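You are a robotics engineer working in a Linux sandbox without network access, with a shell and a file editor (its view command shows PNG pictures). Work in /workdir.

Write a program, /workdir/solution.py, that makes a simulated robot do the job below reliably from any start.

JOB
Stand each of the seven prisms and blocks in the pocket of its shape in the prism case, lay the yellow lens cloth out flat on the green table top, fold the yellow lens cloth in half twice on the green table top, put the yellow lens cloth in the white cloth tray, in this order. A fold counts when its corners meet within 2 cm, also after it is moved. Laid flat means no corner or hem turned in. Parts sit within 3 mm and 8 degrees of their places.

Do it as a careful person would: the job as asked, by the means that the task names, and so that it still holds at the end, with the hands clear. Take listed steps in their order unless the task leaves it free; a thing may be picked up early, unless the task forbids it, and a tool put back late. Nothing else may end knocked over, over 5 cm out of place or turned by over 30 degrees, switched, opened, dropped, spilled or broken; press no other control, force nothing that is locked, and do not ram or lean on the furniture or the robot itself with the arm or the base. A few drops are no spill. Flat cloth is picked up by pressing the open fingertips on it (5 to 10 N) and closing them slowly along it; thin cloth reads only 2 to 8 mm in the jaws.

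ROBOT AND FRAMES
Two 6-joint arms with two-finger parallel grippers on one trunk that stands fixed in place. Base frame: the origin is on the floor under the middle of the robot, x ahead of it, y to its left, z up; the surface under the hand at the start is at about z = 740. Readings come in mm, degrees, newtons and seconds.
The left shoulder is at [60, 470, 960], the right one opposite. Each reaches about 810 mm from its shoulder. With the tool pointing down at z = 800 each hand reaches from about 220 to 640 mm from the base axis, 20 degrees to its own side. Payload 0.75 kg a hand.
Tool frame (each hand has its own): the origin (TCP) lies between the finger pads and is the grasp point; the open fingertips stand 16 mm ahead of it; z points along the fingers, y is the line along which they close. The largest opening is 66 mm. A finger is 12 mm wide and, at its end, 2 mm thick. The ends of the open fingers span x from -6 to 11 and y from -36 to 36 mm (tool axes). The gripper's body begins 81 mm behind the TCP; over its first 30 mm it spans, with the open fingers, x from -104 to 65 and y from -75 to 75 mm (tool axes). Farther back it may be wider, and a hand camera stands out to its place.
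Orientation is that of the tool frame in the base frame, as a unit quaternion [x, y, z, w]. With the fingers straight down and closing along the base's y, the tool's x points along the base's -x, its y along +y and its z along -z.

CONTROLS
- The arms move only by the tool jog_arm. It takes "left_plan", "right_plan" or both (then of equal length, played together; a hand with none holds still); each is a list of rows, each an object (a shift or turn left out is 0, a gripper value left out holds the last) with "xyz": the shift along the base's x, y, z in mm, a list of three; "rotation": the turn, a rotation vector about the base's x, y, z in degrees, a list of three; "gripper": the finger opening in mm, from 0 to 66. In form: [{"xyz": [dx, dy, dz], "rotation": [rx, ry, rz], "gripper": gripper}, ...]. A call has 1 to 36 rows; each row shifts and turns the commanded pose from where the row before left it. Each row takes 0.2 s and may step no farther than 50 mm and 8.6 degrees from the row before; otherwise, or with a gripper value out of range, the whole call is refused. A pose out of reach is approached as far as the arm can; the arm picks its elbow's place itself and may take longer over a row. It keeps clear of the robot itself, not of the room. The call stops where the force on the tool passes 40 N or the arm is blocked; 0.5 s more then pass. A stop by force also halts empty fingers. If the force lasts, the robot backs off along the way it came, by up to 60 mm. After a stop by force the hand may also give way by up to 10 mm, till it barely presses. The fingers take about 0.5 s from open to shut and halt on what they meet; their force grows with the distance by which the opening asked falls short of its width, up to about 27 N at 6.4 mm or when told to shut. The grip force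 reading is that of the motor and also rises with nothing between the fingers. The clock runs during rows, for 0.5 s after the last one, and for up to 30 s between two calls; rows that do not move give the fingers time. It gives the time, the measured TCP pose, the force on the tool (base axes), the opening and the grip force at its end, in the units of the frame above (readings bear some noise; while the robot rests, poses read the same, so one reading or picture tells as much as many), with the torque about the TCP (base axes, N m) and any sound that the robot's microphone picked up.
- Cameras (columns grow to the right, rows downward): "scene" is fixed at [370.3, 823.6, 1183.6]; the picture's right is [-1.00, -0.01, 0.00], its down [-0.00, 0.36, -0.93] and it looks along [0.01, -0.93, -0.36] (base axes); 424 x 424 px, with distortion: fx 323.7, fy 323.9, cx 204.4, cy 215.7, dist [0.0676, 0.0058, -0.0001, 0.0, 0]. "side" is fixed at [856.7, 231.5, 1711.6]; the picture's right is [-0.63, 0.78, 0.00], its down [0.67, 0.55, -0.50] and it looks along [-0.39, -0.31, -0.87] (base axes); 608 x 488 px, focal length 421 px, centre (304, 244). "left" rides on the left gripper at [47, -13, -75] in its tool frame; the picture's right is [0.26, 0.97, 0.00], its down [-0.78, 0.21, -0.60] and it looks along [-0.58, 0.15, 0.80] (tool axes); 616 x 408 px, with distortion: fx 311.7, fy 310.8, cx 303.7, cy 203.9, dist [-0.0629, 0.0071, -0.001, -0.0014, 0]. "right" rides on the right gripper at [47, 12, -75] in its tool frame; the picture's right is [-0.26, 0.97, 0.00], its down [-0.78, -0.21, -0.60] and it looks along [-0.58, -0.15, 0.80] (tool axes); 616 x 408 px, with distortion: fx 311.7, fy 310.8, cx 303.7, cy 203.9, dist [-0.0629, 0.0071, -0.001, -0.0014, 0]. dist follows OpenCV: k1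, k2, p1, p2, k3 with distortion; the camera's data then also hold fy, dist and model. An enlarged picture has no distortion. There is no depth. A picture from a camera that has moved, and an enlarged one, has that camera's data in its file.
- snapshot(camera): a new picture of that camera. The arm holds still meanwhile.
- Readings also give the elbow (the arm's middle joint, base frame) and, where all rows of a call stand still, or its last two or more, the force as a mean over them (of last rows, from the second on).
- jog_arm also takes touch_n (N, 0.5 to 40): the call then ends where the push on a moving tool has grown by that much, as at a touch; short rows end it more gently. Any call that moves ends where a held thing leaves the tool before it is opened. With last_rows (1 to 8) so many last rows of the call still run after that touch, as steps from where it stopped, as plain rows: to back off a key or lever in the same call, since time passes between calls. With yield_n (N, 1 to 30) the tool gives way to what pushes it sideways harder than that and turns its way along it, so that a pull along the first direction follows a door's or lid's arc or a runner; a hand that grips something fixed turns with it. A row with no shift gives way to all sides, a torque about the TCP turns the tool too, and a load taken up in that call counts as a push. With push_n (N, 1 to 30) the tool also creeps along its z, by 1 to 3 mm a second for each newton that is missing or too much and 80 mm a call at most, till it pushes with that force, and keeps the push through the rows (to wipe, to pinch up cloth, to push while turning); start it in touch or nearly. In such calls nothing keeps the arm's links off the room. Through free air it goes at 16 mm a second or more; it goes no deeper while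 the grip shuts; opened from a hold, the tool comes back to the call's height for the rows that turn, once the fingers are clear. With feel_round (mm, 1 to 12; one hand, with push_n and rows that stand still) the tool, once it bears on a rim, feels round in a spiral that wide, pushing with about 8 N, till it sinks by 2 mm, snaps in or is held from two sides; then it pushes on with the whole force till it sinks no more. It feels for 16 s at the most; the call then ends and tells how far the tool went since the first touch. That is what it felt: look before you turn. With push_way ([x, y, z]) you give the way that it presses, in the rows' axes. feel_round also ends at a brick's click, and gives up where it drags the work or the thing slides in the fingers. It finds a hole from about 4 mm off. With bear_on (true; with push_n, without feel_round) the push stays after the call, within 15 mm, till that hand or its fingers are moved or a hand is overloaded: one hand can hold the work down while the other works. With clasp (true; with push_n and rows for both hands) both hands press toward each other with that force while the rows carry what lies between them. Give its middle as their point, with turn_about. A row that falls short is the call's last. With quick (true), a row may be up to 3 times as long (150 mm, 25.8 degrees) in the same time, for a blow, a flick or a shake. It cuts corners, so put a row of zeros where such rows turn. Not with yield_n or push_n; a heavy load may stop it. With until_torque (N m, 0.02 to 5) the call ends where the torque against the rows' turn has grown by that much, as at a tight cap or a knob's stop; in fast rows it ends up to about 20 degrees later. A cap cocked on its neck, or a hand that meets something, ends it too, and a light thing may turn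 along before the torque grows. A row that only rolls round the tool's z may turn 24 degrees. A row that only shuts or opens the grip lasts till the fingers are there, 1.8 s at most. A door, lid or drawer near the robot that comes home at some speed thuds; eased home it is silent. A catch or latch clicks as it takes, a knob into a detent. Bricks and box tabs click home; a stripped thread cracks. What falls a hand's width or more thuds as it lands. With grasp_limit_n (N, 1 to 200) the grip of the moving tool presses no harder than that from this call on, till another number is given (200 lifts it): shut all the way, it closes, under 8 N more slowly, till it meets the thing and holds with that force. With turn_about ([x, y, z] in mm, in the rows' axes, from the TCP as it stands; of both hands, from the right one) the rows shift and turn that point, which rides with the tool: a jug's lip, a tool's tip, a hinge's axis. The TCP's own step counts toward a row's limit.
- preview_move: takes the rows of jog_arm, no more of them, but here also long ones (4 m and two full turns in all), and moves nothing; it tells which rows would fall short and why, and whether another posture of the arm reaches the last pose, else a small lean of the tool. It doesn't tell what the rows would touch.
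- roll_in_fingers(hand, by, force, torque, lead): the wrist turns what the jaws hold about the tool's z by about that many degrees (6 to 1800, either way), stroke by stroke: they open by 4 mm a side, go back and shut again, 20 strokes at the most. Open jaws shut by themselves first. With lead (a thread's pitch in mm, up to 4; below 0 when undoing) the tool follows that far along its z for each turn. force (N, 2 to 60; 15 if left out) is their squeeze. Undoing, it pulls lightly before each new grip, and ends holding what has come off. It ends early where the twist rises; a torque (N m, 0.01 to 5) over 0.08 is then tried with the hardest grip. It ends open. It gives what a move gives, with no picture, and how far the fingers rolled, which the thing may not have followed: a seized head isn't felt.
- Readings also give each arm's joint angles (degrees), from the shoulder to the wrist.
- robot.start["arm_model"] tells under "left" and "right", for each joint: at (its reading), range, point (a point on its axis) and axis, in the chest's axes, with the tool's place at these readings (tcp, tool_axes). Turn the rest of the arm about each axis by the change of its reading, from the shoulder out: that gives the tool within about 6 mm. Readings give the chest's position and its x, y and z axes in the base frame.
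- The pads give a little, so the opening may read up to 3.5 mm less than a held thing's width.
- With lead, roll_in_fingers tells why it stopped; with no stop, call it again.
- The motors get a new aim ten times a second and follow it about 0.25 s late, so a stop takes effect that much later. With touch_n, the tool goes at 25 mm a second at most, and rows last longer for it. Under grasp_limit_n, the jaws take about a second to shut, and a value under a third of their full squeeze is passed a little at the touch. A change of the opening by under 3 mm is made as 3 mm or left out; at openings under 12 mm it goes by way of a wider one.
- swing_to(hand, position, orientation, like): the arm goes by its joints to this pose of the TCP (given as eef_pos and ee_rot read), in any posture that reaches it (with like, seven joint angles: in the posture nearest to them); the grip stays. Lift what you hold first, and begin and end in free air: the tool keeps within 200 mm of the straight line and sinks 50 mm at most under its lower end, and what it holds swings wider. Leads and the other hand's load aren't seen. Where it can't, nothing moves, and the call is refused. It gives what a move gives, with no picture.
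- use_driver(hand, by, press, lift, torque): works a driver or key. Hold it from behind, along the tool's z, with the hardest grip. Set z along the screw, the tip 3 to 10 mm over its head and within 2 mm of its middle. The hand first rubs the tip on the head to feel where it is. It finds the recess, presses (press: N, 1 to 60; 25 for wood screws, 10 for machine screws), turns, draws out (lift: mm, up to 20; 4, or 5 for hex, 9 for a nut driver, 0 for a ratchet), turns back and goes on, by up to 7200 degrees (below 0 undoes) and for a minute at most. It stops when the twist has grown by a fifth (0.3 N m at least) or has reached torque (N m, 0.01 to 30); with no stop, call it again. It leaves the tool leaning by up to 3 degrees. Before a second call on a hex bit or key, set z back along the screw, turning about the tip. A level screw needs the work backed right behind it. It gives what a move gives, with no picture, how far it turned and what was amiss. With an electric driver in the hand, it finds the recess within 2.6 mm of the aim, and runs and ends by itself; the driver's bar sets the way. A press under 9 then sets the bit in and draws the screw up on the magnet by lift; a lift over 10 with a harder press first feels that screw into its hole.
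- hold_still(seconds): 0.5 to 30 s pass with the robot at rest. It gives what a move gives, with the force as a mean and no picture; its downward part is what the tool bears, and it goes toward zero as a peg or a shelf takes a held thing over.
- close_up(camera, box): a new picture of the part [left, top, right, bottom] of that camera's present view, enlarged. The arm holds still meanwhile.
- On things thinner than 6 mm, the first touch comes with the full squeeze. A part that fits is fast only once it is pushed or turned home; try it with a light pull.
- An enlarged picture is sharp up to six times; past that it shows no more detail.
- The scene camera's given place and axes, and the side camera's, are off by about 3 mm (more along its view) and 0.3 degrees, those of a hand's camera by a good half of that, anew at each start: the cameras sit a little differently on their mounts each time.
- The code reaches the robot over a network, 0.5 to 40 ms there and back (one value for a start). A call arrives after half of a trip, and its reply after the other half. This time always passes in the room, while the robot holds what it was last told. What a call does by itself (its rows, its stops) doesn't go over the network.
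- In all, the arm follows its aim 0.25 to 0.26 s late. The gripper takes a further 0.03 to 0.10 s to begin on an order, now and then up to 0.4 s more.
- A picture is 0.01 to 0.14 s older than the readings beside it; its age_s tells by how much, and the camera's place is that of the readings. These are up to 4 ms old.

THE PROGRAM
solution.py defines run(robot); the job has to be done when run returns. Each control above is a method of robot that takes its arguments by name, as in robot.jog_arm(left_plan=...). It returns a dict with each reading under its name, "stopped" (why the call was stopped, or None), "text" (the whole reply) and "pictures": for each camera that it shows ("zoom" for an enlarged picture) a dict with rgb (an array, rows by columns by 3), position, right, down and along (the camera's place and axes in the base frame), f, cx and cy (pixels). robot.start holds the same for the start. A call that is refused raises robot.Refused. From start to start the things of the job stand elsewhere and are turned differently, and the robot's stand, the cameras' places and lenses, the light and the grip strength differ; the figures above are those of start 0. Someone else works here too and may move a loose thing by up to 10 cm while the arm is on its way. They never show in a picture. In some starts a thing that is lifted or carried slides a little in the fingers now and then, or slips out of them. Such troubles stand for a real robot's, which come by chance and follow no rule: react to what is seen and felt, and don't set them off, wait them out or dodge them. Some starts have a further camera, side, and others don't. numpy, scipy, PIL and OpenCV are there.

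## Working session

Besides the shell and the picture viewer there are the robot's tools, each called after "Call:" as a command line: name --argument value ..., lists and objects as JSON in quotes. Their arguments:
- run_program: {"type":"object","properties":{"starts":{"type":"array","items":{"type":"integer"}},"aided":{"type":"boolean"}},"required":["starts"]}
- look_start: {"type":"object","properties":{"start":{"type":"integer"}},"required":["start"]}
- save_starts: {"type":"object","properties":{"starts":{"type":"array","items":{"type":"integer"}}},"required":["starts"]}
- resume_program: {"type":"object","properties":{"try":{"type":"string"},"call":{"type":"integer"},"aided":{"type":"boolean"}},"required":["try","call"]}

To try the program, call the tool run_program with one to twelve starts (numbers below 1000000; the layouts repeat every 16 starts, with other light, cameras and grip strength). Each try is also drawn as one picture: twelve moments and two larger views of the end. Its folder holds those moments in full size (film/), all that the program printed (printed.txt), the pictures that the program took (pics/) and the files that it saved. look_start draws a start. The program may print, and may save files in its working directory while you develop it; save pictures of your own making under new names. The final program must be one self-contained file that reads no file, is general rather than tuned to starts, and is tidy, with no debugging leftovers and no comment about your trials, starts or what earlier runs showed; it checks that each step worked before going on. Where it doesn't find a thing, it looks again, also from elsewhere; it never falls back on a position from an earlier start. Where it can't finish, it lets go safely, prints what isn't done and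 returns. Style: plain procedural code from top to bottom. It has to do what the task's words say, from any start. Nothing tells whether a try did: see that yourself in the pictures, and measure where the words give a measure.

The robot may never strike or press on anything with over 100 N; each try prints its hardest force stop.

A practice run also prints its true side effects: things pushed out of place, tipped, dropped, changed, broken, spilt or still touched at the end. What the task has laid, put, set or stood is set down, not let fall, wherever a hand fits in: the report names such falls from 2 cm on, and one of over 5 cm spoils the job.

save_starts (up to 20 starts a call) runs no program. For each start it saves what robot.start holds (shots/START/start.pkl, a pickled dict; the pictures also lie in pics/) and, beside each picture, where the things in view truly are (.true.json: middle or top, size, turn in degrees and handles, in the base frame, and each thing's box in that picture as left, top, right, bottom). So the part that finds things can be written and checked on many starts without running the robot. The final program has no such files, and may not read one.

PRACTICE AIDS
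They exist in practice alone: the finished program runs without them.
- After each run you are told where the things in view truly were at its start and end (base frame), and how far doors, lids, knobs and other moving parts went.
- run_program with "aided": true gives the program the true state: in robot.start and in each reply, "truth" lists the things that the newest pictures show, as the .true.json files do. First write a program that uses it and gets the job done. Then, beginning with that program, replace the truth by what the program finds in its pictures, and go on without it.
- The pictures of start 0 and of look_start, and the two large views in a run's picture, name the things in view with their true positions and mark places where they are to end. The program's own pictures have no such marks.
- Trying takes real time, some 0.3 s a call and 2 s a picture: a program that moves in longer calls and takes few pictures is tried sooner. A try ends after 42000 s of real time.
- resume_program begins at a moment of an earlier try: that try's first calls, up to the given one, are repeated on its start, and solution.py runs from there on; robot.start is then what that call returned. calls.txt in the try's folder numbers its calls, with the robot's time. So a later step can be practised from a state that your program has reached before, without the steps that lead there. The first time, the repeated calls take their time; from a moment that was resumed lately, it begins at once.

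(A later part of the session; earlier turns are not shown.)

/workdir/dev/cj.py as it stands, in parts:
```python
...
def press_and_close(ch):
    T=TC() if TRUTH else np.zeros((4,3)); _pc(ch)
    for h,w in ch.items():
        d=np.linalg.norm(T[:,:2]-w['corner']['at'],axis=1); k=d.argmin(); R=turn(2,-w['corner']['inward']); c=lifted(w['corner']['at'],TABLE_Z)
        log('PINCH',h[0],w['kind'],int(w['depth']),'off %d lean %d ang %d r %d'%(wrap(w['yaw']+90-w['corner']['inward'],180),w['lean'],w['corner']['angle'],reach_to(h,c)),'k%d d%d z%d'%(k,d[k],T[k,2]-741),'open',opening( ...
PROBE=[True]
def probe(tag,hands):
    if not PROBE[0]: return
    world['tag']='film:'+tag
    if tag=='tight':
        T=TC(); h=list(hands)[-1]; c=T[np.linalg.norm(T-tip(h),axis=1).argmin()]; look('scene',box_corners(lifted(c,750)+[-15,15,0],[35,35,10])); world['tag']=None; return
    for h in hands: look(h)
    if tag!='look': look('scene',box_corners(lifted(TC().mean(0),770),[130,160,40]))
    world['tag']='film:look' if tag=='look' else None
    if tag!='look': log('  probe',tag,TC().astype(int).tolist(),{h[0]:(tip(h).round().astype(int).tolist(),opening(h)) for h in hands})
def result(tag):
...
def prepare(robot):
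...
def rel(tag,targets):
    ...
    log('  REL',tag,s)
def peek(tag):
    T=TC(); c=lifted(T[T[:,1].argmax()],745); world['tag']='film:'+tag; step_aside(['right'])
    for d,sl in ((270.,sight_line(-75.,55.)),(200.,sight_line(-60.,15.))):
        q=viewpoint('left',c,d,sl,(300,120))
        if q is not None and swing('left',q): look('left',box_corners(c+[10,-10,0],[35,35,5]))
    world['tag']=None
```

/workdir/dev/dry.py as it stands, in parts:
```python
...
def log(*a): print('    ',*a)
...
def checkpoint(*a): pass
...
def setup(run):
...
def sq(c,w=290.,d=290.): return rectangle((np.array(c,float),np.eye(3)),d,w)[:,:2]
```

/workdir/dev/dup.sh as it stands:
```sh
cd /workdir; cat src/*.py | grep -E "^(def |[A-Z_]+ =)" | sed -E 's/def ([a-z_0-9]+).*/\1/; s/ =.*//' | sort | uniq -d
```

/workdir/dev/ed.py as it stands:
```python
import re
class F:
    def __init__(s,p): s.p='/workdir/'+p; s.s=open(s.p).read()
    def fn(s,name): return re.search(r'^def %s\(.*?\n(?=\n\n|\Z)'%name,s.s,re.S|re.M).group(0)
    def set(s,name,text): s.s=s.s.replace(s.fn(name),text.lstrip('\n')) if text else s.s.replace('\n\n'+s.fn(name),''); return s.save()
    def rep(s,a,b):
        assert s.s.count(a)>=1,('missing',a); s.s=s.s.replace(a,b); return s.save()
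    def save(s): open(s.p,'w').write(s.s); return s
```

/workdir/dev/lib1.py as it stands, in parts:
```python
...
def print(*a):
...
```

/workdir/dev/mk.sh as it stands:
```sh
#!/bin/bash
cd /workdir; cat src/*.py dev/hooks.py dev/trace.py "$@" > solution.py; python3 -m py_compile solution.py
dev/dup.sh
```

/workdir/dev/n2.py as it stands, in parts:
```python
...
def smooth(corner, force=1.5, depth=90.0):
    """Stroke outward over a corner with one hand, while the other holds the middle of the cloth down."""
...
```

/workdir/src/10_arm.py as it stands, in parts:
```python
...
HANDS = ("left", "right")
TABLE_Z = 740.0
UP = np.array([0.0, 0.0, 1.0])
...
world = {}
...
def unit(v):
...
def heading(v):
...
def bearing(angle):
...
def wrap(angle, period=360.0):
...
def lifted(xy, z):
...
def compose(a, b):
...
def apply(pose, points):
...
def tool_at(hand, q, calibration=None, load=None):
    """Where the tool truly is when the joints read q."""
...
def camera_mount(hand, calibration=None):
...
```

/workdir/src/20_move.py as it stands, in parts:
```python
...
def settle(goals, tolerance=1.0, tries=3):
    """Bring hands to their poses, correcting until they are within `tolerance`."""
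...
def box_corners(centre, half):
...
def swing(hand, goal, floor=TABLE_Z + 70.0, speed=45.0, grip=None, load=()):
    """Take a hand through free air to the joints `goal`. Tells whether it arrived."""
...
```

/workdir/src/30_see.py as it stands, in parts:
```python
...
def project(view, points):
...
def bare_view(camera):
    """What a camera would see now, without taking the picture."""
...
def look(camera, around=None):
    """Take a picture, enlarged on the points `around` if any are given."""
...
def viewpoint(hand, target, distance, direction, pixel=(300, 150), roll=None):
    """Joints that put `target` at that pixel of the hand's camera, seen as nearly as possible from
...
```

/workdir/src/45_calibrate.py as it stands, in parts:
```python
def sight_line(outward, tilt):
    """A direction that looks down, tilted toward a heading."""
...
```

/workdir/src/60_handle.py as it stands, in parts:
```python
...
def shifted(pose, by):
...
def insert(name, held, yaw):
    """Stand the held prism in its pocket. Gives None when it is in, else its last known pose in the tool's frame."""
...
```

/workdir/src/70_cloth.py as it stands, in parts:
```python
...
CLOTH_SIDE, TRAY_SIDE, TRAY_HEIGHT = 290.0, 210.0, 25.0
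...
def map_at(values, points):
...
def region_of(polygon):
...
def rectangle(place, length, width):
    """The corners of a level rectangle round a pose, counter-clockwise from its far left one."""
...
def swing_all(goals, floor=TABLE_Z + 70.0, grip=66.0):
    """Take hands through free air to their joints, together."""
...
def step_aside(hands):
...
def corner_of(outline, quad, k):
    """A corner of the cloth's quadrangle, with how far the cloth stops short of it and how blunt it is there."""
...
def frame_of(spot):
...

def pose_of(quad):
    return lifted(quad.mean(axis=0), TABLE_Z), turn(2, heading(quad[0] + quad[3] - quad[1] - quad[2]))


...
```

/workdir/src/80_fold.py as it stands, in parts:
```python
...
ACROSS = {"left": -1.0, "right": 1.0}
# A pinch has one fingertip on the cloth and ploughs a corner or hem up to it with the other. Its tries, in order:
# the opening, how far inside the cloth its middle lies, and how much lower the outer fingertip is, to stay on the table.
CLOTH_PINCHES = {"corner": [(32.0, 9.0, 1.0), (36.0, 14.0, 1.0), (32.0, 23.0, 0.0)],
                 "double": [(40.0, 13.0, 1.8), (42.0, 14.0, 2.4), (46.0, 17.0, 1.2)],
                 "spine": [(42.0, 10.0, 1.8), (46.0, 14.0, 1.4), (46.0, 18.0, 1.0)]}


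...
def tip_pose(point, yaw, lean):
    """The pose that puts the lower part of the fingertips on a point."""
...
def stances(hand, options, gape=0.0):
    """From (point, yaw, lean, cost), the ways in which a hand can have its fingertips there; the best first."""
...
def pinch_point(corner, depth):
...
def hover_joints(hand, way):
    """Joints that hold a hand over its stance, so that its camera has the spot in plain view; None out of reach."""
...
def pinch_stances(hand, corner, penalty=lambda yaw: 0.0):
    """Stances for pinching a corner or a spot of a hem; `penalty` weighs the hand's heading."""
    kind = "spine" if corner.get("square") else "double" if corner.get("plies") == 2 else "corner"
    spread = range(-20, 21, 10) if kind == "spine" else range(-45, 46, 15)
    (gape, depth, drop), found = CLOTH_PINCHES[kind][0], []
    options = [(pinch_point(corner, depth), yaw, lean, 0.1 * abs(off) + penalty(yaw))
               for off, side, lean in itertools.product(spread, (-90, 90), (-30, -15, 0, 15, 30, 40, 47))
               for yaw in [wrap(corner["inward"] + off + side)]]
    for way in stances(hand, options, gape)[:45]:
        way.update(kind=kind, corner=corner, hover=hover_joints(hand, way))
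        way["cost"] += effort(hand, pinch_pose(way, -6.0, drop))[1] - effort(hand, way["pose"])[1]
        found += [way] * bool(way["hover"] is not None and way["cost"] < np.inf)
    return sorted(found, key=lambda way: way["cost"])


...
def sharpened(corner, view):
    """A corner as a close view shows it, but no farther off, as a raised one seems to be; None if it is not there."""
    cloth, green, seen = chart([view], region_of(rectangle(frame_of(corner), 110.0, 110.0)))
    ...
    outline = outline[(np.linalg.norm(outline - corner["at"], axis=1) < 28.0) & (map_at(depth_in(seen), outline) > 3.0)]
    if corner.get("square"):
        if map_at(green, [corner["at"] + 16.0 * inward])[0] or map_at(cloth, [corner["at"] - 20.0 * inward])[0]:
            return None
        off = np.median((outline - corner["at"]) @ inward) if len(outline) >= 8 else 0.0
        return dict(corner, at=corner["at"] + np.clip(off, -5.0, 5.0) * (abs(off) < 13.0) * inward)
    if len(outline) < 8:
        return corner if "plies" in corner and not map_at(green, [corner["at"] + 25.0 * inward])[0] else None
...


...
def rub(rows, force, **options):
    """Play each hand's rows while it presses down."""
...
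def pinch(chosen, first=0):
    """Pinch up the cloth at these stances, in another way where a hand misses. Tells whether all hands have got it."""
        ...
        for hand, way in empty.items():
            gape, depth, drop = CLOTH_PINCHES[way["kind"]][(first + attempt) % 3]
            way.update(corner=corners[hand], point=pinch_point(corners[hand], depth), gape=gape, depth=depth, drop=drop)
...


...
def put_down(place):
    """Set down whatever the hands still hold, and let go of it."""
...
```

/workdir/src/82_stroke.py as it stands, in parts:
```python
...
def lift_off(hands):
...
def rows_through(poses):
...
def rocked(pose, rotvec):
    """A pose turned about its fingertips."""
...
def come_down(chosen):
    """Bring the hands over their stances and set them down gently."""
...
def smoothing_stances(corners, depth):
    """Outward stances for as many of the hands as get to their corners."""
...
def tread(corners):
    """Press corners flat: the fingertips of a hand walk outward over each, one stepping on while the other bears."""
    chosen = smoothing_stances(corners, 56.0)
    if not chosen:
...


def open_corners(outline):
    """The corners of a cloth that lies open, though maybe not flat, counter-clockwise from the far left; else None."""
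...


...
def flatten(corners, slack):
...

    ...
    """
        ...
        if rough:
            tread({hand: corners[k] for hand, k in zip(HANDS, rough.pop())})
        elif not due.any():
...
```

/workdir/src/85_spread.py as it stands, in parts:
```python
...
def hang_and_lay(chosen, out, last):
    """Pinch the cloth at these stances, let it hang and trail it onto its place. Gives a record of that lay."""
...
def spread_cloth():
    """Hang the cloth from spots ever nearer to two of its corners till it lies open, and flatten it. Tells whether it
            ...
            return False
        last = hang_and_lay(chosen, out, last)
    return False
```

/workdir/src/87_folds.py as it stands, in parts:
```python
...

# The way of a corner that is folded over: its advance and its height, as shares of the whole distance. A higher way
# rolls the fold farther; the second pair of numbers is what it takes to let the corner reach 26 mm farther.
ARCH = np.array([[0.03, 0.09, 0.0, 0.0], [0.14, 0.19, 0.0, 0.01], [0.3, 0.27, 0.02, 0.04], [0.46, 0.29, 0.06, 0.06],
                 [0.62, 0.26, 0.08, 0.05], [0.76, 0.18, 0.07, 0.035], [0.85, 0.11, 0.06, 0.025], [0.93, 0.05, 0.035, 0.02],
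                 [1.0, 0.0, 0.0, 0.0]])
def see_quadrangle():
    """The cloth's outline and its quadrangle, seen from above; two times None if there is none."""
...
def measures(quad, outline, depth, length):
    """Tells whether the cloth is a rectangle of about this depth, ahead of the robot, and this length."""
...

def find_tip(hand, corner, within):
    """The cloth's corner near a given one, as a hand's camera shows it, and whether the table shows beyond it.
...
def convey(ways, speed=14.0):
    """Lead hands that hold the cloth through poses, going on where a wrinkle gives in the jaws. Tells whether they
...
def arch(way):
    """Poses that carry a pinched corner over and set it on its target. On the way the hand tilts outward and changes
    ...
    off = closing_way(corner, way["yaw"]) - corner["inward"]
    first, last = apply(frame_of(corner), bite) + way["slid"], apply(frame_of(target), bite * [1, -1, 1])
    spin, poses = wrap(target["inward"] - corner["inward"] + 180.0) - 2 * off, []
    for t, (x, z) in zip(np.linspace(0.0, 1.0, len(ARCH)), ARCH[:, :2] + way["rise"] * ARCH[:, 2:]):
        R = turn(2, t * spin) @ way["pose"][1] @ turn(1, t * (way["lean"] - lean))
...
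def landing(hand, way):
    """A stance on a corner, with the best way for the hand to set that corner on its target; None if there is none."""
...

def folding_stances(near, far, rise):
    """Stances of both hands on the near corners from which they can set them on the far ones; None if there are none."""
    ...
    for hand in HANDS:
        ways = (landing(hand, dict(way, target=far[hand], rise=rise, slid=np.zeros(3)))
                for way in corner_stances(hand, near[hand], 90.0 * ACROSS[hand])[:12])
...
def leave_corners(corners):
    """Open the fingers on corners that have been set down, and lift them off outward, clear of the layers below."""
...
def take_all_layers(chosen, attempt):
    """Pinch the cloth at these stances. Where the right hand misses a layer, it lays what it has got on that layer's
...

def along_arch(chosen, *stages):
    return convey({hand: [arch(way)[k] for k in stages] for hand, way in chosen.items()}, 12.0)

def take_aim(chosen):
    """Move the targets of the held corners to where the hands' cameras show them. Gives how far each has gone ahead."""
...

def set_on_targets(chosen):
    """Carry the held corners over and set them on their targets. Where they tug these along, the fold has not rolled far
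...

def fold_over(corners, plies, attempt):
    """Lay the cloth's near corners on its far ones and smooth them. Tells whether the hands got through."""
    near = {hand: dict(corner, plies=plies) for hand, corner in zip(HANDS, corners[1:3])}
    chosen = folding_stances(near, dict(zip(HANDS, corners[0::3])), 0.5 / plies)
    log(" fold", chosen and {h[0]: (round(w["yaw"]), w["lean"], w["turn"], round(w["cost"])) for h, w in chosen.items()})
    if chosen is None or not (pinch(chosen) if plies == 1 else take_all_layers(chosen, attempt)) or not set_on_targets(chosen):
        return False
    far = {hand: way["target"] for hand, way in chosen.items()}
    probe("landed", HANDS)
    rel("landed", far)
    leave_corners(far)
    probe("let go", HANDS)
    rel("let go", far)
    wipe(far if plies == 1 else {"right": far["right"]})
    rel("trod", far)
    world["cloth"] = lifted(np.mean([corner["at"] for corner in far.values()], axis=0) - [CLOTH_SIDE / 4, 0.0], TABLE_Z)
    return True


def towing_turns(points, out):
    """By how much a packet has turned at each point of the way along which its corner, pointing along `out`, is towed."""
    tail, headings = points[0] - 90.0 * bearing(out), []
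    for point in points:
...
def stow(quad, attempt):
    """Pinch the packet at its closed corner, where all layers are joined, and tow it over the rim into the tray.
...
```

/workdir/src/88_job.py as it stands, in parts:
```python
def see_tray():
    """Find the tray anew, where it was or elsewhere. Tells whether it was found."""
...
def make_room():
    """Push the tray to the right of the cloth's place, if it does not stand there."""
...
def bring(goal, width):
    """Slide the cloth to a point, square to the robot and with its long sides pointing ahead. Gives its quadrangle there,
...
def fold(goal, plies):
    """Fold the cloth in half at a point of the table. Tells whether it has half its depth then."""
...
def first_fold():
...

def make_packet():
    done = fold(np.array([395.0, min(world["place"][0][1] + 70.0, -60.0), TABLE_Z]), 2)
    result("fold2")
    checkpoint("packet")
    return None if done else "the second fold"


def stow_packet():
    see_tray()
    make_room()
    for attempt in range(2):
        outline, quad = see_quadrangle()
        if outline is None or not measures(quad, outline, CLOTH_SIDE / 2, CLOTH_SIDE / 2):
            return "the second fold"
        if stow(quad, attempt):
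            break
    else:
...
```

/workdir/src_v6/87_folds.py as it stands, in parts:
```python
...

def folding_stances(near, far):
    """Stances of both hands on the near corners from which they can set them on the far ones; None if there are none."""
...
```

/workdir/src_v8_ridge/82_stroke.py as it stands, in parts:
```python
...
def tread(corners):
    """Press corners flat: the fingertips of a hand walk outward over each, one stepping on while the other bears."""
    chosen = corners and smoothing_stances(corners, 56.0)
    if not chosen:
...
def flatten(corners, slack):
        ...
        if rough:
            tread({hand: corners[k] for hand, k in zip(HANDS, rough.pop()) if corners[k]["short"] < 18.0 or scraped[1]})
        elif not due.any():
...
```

```bash
cd /workdir && cat > /tmp/e.py <<'EOF'
import sys; sys.path.insert(0,'dev')
from ed import F
f=F('src/80_fold.py')
f.rep(''',
                 "spine": [(42.0, 10.0, 1.8), (46.0, 14.0, 1.4), (46.0, 18.0, 1.0)]}''','}')
f.rep('''{"corner": [(32.0''','''{1: [(32.0''').rep('''"double": [(40.0''','''2: [(40.0''')
f.rep('''with the other. Its tries, in order:
# the opening, how far inside the cloth its middle lies, and how much lower the outer fingertip is, to stay on the table.''','''with the other. Its tries for one
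# ply and for two: the opening, how far inside the cloth its middle lies, and how much lower the outer fingertip is.''')
f.rep('''    kind = "spine" if corner.get("square") else "double" if corner.get("plies") == 2 else "corner"
    spread = range(-20, 21, 10) if kind == "spine" else range(-45, 46, 15)
    (gape, depth, drop), found = CLOTH_PINCHES[kind][0], []''','''    (gape, depth, drop), found = CLOTH_PINCHES[corner.get("plies", 1)][0], []''')
f.rep("itertools.product(spread, (-90, 90)","itertools.product(range(-45, 46, 15), (-90, 90)")
f.rep("way.update(kind=kind, corner=corner,","way.update(corner=corner,")
f.rep('''    if corner.get("square"):
        if map_at(green, [corner["at"] + 16.0 * inward])[0] or map_at(cloth, [corner["at"] - 20.0 * inward])[0]:
            return None
        off = np.median((outline - corner["at"]) @ inward) if len(outline) >= 8 else 0.0
        return dict(corner, at=corner["at"] + np.clip(off, -5.0, 5.0) * (abs(off) < 13.0) * inward)
''','')
f.rep('CLOTH_PINCHES[way["kind"]][(first','CLOTH_PINCHES[way["corner"].get("plies", 1)][(first')
g=F('src/70_cloth.py'); g.set('on_side','')
h=F('src/87_folds.py'); tipf=h.fn('find_tip'); h.set('find_tip','')
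g.rep('def pose_of(quad):',tipf+'\n\ndef pose_of(quad):')
s=F('src/82_stroke.py')
s.set('wipe','''
def sweep(corners):
    """Unroll pinched corners: one fingertip of a hand bears on the cloth, and the other sweeps outward just above it."""
    chosen = smoothing_stances(corners, 61.0)
    if not chosen:
        return
    come_down(chosen)
    gapes, rows = np.r_[14.0, 14.0, np.linspace(14.0, 64.0, 13)], {}
    for hand, way in chosen.items():
        inward, axis, _ = way["axes"]
        tilts = np.minimum(np.degrees(2.0 / gapes), 8.0)
        poses = [shifted(rocked(way["pose"], tilt * axis), (7.0 - gape / 2) * inward) for tilt, gape in zip(tilts, gapes)]
        rows[hand] = [dict(row, gripper=float(gape)) for row, gape in zip(rows_through([way["pose"]] + poses), gapes)]
    rub(rows, 4.0)
    lift_off(chosen)
''')
s.rep('chosen = smoothing_stances(corners, 56.0)','chosen = corners and smoothing_stances(corners, 56.0)')
s.rep('zip(HANDS, rough.pop())})','zip(HANDS, rough.pop()) if corners[k]["short"] < 18.0 or scraped[1]})')
s.rep('def open_corners(outline):','''def smooth(corner):
    """Sweep a corner of several layers and tread it flat with the right hand, taking aim before either."""
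    for stroke in (sweep, tread):
        for way in smoothing_stances({"right": corner}, 56.0).values():
            over = hover_joints("right", dict(way, point=pinch_point(corner, 15.0)))
            if over is not None and swing_all({"right": over}, TABLE_Z + 45.0):
                corner = find_tip("right", corner, 35.0) or corner
            rel("before " + stroke.__name__, {"right": corner})
            stroke({"right": corner})
    rel("smoothed", {"right": corner})


def open_corners(outline):''')
h=F('src/87_folds.py')
import re
h.s=re.sub(r"# The way of a corner.*?\]\]\)\n",'''# The way of a corner that is folded over: its advance and its height, as shares of the whole distance.
ARCH = [(0.03, 0.09), (0.14, 0.2), (0.32, 0.31), (0.52, 0.35), (0.7, 0.31), (0.83, 0.215), (0.915, 0.135), (0.97, 0.07),
        (1.01, 0.0)]
''',h.s,1,re.S); h.save()
h.rep(' + way["slid"], apply(frame_of(target)',', apply(frame_of(target)').rep('ARCH[:, :2] + way["rise"] * ARCH[:, 2:]','ARCH')
h.rep('folding_stances(near, far, rise)','folding_stances(near, far)').rep(', rise=rise, slid=np.zeros(3)','').rep(', 0.5 / plies)',')')
h.set('along_arch','').set('take_aim','''
def take_aim(hand, way):
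    """The way of a held corner, with its target where the hand's camera shows it."""
    seen = find_tip(hand, way["target"], 40.0)
    log("  aim", hand, seen and (seen["at"] - way["target"]["at"]).round(), seen and seen["plain"])
    return seen and seen["plain"] and landing(hand, dict(way, target=seen)) or way
''').set('set_on_targets','').set('fold_over','''
def fold_over(corners, plies, attempt):
    """Lay the cloth's near corners on its far ones. Tells whether the hands got through."""
    near = {hand: dict(corner, plies=plies) for hand, corner in zip(HANDS, corners[1:3])}
    chosen = folding_stances(near, dict(zip(HANDS, corners[0::3])))
    log(" fold", chosen and {h[0]: (round(w["yaw"]), w["lean"], w["turn"], round(w["cost"])) for h, w in chosen.items()})
    if chosen is None or not (pinch(chosen) if plies == 1 else take_all_layers(chosen, attempt)):
        return False
    if not convey({hand: arch(way)[:6] for hand, way in chosen.items()}):
        return False
    chosen = {hand: take_aim(hand, way) for hand, way in chosen.items()}
    if not convey({hand: arch(way)[6:] for hand, way in chosen.items()}, 10.0):
        return False
    settle({hand: arch(way)[-1] for hand, way in chosen.items()}, 1.5, 2)
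    far = {hand: way["target"] for hand, way in chosen.items()}
    leave_corners(far)
    rel("let go", far)
    if plies == 2:
        smooth(far["right"])
    world["cloth"] = lifted(np.mean([corner["at"] for corner in far.values()], axis=0) - [CLOTH_SIDE / 4, 0.0], TABLE_Z)
    return True
''')
j=F('src/88_job.py')
j.set('make_packet','''
def make_packet():
    goal = np.array([400.0, min(world["place"][0][1] + 70.0, -60.0), TABLE_Z])
    quad = bring(goal, CLOTH_SIDE / 2)
    if quad is None:
        return "the first fold"
    for k in (2, 3):
        smooth(corner_of(quad, quad, k))
    checkpoint("smooth strip")
    probe("peek strip", (2, 3))
    done = fold(goal, 2)
    result("fold2")
    checkpoint("packet")
    probe("peek packet", (3,) * done)
    return None if done else "the second fold"
''')
j.rep('''    measures(quad, outline, CLOTH_SIDE / 2, CLOTH_SIDE / 2)
    return None''','''    probe("peek tray", (1,))
    measures(quad, outline, CLOTH_SIDE / 2, CLOTH_SIDE / 2)
    return None''')
c=F('dev/cj.py')
c.rep("w['kind']","w['corner'].get('plies',1)")
c.rep('''    if not PROBE[0]: return
''','''    if tag.startswith('peek'): return peeks(tag,hands)
    if not PROBE[0]: return
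''')
c.s=c.s[:c.s.index('def peek(tag)')]+'''def peeks(tag,ks):
    if not ks: return
    outline,quad=see_quadrangle(); VIEWS[-1]['quad']=(tag,quad,outline)
    for k in ks:
        c=corner_of(outline,quad,k); p=pinch_point(c,12.)+4*UP
        if 'tray' in tag: p=p+3*UP
        step_aside(['left'])
        for off,tilt in ((0,8),(-45,55),(0,52),(45,55)):
            if 'tray' in tag and tilt>10: tilt-=7
            q=viewpoint('right',p,210.,sight_line(c['inward']+off,tilt),(300,120))
            if q is not None and swing('right',q,grip=66.):
                world['tag']='film:'+tag; look('right',box_corners(p+8*bearing(c['inward']),[40,40,5])); VIEWS[-1]['peek']=(tag,k,off,tilt,c,quad); world['tag']=None
        rel(tag,{'right':c})
'''; c.save()
EOF
python3 /tmp/e.py && cat > dev/e83.py <<'EOF'
PROBE[0]=False
_sc2=see_cloth
def see_cloth():
    if world['readings']['clock']>LIMIT+100 and world.get('phase')=='spread': raise RuntimeError('time')
    return _sc2()
LIMIT=900
def main(robot):
    prepare(robot)
    for k in range(9):
        world.update(phase='spread')
        if not spread_cloth(): log('OUT0 fail'); break
        result('flat'); checkpoint('flat%d'%k); world.update(phase='fold')
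        r=first_fold() or make_packet() or stow_packet(); log('OUT',r)
        put_down(world['place'])
        if world['readings']['clock']>LIMIT-150: break
EOF
dev/mk.sh dev/cj.py dev/e83.py; cat dev/dry.py | cut -c1-200 | head -70; cat /tmp/t.py | cut -c1-200 | head -30
```

```text
exec(open('/workdir/dev/off.py').read())
def log(*a): print('    ',*a)
def probe(*a): pass
def checkpoint(*a): pass
def result(*a): pass
def follow(paths,grips=None,**o):
    for h,p in paths.items():
        world[h]['q']=np.array(p[-1])
        if grips and h in grips: world['readings'][h+'_opening']=grips[h][-1]
    return True
_st=straight_track
def straight_track(*a,**k):
    r=_st(*a,**k)
    if r is None and len(a)<3: print('   !! no track',a[0],a[1][-1][0].round())
    return r
class Rob:
    def jog_arm(s,**k):
        for h in HANDS:
            rows=k.get(h+'_plan')
            if rows:
                assert len(rows)<=36; p,R=tool(h)
                for r in rows:
                    json.dumps(r); p=p+r.get('xyz',[0,0,0]); R=to_matrix(r.get('rotation',[0,0,0]))@R
                    assert np.linalg.norm(r.get('rotation',0))<=8.6
                    if 'gripper' in r: world['readings'][h+'_opening']=max(r['gripper'],2.0)
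                    q=joints_for(h,(p,R),margin=0)
                    if q is None: print('   !! rub out of reach',h,p); break
                    world[h]['q']=q
def take_readings(r,c=None): return r
def setup(run):
    L=load(run); world['robot']=Rob(); world['readings']={'left_opening':66.,'right_opening':66.}; world.setdefault('edge',230.)
    for h in HANDS: world[h]['q']=rest(h)
    return L
def sq(c,w=290.,d=290.): return rectangle((np.array(c,float),np.eye(3)),d,w)[:,:2]
exec(open('/workdir/dev/dry.py').read())
def rel(*a): pass
def lead(w,y,s,_l=lead):
    r=_l(w,y,s); print("   lead",r,np.round(y["right"][-1]),round(world["right"]["stance"]["yaw"]),world["right"]["stance"]["lean"],world["right"]["q"].round()); return r
def inspect(ch):
    swing_all({hand: way["hover"] for hand, way in ch.items()}, TABLE_Z + 65.0)
    for h,w in ch.items():
        v=bare_view(h); v.update(camera=h,opening=66.)
        if w['kind']=='ridge': print('   vis',h,[sample(~finger_mask(v),project(v,apply(frame_of(w['corner']),grid_on((x-12,0),(x+12,50),2,2.)))).min(1).mean().round(2) for x in (-147,147)])
    return {h:w['corner'] for h,w in ch.items()}
def take_readings(r,c=None): return {'stopped':None}
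for run in ('097_start32','097_start35','097_start46'):
  for l in ('edge','table'):
    setup(run); p=world['place'][0]; print(run,p,world['tray'][0].round(),round(heading(world['tray'][1][:,0])),world['edge']); world.update(landing=l,inset=30.,bias=0.)
    print(fold_over(sq(p+[7,-5,0]),0)); g=np.array([395.0, min(p[1] + 70.0, -60.0), TABLE_Z]); world['inset']=20.
    print('slide',slide((lifted(world['cloth'],740),np.eye(3)),(g,turn(2,-90)),np.outer([1,-1],[-40.,90.])))
    print(fold_over(sq(g,145.),0))
    if l=='edge': print(stow(sq(world["cloth"],145.,145.),0))/tmp/e.py:59: DeprecationWarning: 'count' is passed as positional argument
  h.s=re.sub(r"# The way of a corner.*?\]\]\)\n",'''# The way of a corner that is folded over: its advance and its height, as shares of the whole distance.
```

```bash
cd /workdir && cat > /tmp/e.py <<'EOF'
import sys; sys.path.insert(0,'dev')
from ed import F
s=F('src/85_spread.py')
s.rep('''        last = hang_and_lay(chosen, out, last)
''','''        last = hang_and_lay(chosen, out, last)
        if map_at(region_of(rectangle(world["tray"], TRAY_SIDE, TRAY_SIDE)), outline).any() and see_tray():
            make_room()
''')
EOF
python3 /tmp/e.py; dev/mk.sh dev/cj.py dev/e83.py; cat > /tmp/t.py <<'EOF'
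exec(open('/workdir/dev/dry.py').read())
def rel(*a): pass
def inspect(ch):
    swing_all({hand: way["hover"] for hand, way in ch.items()}, TABLE_Z + 65.0)
    return {h:w['corner'] for h,w in ch.items()}
def find_tip(h,c,w): return None if w==38. else dict(c,plain=True)
def take_readings(r,c=None): return {'stopped':None}
for run in ('097_start32','097_start35'):
    setup(run); p=world['place'][0]; print(run,p,world['tray'][0].round())
    q=sq(p); print(fold_over([corner_of(q,q,k) for k in range(4)],1,0)); g=np.array([400.0, min(p[1] + 70.0, -60.0), TABLE_Z])
    q=sq(g,145.)
    for k in (2,3): smooth(corner_of(q,q,k))
    print(fold_over([corner_of(q,q,k) for k in range(4)],2,0))
    q2=sq(world["cloth"],145.,145.); q3=rectangle(world['tray'],145,145)[:,:2]
    for qq,k in ((q,2),(q,3),(q2,3),(q3,1)):
        c=corner_of(qq,qq,k); pt=pinch_point(c,12.)
        for off,tilt in ((0,8),(-45,55),(0,52),(45,55)):
            j=viewpoint('right',pt,210.,sight_line(c['inward']+off,tilt),(300,120))
            if j is None: print(None); continue
            d=pt-compose(tool_at('right',j),camera_mount('right'))[0]; print(k,off,tilt,'->',round(wrap(heading(d)-c['inward'])),round(np.degrees(np.arccos(-unit(d)[2]))),end=' | ')
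        print()
    print(stow(q2,0))
EOF
python3 /tmp/t.py 2>&1 | cut -c1-200 | head -60
```

```text
097_start32 [ 390. -185.  740.] [ 392. -604.  743.]
      fold {'l': (-150, 15, (30, 30), 27), 'r': (135, 30, (30, 30), 21)}
       aim left [0. 0.] True
       aim right [0. 0.] True
True
       smooth {'right': (-45, -30)}
       smooth {'right': (-45, -30)}
       smooth {'right': (-45, -30)}
       smooth {'right': (-45, -30)}
       smooth {'right': (45, 0)}
       smooth {'right': (45, 0)}
       smooth {'right': (45, 0)}
       smooth {'right': (45, 0)}
      fold {'l': (-135, 40, (15, 40), 42), 'r': (135, 15, (30, 15), 10)}
       lying None
       aim left [0. 0.] True
       aim right [0. 0.] True
       smooth {'right': (45, 0)}
       smooth {'right': (45, 0)}
       smooth {'right': (45, 0)}
       smooth {'right': (45, 0)}
True
2 0 8 -> 0 8 | None
None
None

3 0 8 -> 0 8 | None
3 0 52 -> -22 52 | 3 45 55 -> -27 37 | 
3 0 8 -> 0 8 | None
3 0 52 -> -22 52 | 3 45 55 -> -27 37 | 
1 0 8 -> 0 8 | None
None
None

      stow (-105, 0, 28) [  0.  13.  37.  63.  88. 120. 125. 133. 146. 161. 175. 175.]
True
097_start35 [420.   0. 740.] [ 360. -422.  743.]
      fold {'l': (-135, 15, (30, 15), 10), 'r': (135, 15, (30, 15), 8)}
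       aim left [0. 0.] True
       aim right [0. 0.] True
True
       smooth {'right': (135, 15)}
       smooth {'right': (135, 15)}
       smooth {'right': (135, 15)}
       smooth {'right': (135, 15)}
       smooth {'right': (45, 15)}
       smooth {'right': (45, 15)}
       smooth {'right': (45, 15)}
       smooth {'right': (45, 15)}
      fold {'l': (-135, 40, (30, 40), 25), 'r': (135, 15, (30, 15), 4)}
       lying None
       aim left [0. 0.] True
       aim right [0. 0.] True
       smooth {'right': (45, 15)}
       smooth {'right': (45, 15)}
       smooth {'right': (45, 15)}
       smooth {'right': (45, 15)}
True
2 0 8 -> 0 8 | None
None
```

```bash
cd /workdir && cat > /tmp/e.py <<'EOF'
import sys; sys.path.insert(0,'dev')
from ed import F
c=F('dev/cj.py')
c.s=c.s[:c.s.index('def peeks(tag')]+'''def low_view(p,h):
    o=[(p-back*bearing(h+e)+(38.-p[2]+740)*UP,h+e+ACROSS['right']*CAMYAW,lean,abs(e)+0.3*(90-back)) for back in (90.,70.,50.) for e in (0,-12,12) for lean in (-15,0,15,30)]
    w=stances('right',[x for x in o if tip_pose(*x[:3])[0][0]>205.],66.)
    return w[0]['q'] if w else None
CAMYAW=10.
def peeks(tag,ks):
    if not ks: return
    outline,quad=see_quadrangle(); VIEWS[-1]['quad']=(tag,quad,outline)
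    for k in ks:
        c=corner_of(outline,quad,k); p=pinch_point(c,12.)+4*UP
        if 'tray' in tag: p=p+3*UP
        step_aside(['left'])
        for off,tilt in ((0,8),(-45,55),(0,52),(45,55)):
            q=viewpoint('right',p,210.,sight_line(c['inward']+off,tilt),(300,120)) if tilt<10 else low_view(p,c['inward']+off)
            if q is not None and swing('right',q,TABLE_Z+45.,grip=66.):
                world['tag']='film:'+tag; look('right',box_corners(p+8*bearing(c['inward']),[36,36,5])); VIEWS[-1]['peek']=(tag,k,off,tilt,c,quad); world['tag']=None
        rel(tag,{'right':c})
'''; c.save()
EOF
python3 /tmp/e.py; dev/mk.sh dev/cj.py dev/e83.py; cat > /tmp/t.py <<'EOF'
exec(open('/workdir/dev/dry.py').read())
s=open('/workdir/dev/cj.py').read(); exec(s[s.index('def low_view'):s.index('def peeks')])
for run in ('097_start32','097_start35'):
    setup(run); p=world['place'][0]; g=np.array([400.0, min(p[1] + 70.0, -60.0), TABLE_Z])
    q=sq(g,145.); q2=sq(g+[72,0,0],145.,145.); q3=rectangle(world['tray'],145,145)[:,:2]
    for qq,k in ((q,2),(q,3),(q2,3),(q3,1)):
        c=corner_of(qq,qq,k); pt=pinch_point(c,12.)
        for off in (-45,0,45):
            j=low_view(pt,c['inward']+off)
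            if j is None: print(None,end=' | '); continue
            world['right']['q']=j; v=bare_view('right')
            d=pt-v['pose'][0]; print(k,off,'->',round(wrap(heading(d)-c['inward'])),round(np.degrees(np.arccos(-unit(d)[2]))),project(v,pt).round(),j.round(),end=' | ')
        print()
EOF
python3 /tmp/t.py 2>&1 | cut -c1-220 | head -60
```

```text
2 -45 -> -51 29 [318. 243.] [ 55.  22. 117.  13.  52.  39.] | None | 2 45 -> 44 48 [317. 263.] [ 44.  12. 135.  -1.  34. -53.] | 
3 -45 -> -45 54 [310. 219.] [ 17.  43.  77.  16.  59. -89.] | 3 0 -> -4 40 [322. 306.] [  27.   54.   56.  -16.   64. -109.] | 3 45 -> 41 35 [320. 276.] [  30.   56.   51.   -7.   59. -155.] | 
3 -45 -> -45 54 [310. 219.] [ 17.  43.  77.  16.  59. -89.] | 3 0 -> -4 40 [322. 306.] [  27.   54.   56.  -16.   64. -109.] | 3 45 -> 41 35 [320. 276.] [  30.   56.   52.   -7.   59. -155.] | 
1 -45 -> -49 40 [322. 306.] [ -8.  11. 138.  20.  40.  51.] | 1 0 -> -4 40 [322. 306.] [-11.   7. 144.   5.  44.  15.] | 1 45 -> 41 40 [322. 306.] [-18.   6. 145. -14.  42. -21.] | 
2 -45 -> -51 28 [319. 237.] [ 59.  28. 105.  16.  56.  43.] | None | 2 45 -> 44 47 [318. 258.] [ 51.  17. 125.   2.  38. -47.] | 
3 -45 -> -45 53 [311. 214.] [ 22.  46.  70.  19.  61. -83.] | 3 0 -> -4 34 [321. 271.] [  33.   60.   42.  -12.   72. -105.] | 3 45 -> 39 28 [319. 237.] [  35.   60.   43.   -5.   63. -150.] | 
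3 -45 -> -45 53 [311. 214.] [ 22.  46.  70.  19.  61. -83.] | 3 0 -> -4 34 [321. 271.] [  33.   60.   43.  -12.   72. -105.] | 3 45 -> 39 28 [319. 237.] [  35.   60.   44.   -5.   63. -150.] | 
1 -45 -> -46 47 [318. 258.] [ 37.  19. 121.   2.  40. 133.] | 1 0 -> -1 47 [318. 258.] [ 44.  12. 134.   2.  34.  95.] | 1 45 -> 41 40 [323. 301.] [ 32.   9. 139.  15.  43.  28.] | 
```

```bash
cd /workdir && sed -i 's/abs(e)+0.3\*(90-back)) for back in (90.,70.,50.)/2*abs(e)+1.5*(110-back)) for back in (110.,90.,70.,50.)/' dev/cj.py && dev/mk.sh dev/cj.py dev/e83.py && python3 /tmp/t.py 2>&1 | sed 's/\[[^]]*\] |/|/g' | cut -c1-220 | head
```

```text
2 -45 -> -51 29 [318. 243.] | None | 2 45 -> 44 51 [319. 285.] | 
3 -45 -> -45 57 [311. 237.] | 3 0 -> -3 45 [324. 334.] | 3 45 -> 41 40 [322. 306.] | 
3 -45 -> -45 57 [311. 237.] | 3 0 -> -3 45 [324. 334.] | 3 45 -> 41 40 [322. 306.] | 
1 -45 -> -48 45 [324. 334.] | 1 0 -> -3 45 [324. 334.] | 1 45 -> 42 45 [324. 334.] | 
2 -45 -> -51 28 [319. 237.] | None | 2 45 -> 44 51 [320. 280.] | 
3 -45 -> -45 57 [313. 232.] | 3 0 -> -3 44 [325. 330.] | 3 45 -> 39 28 [319. 237.] | 
3 -45 -> -45 57 [313. 232.] | 3 0 -> -3 44 [325. 330.] | 3 45 -> 39 28 [319. 237.] | 
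1 -45 -> -46 51 [320. 280.] | 1 0 -> -1 51 [320. 280.] | 1 45 -> 42 44 [325. 330.] | 
```

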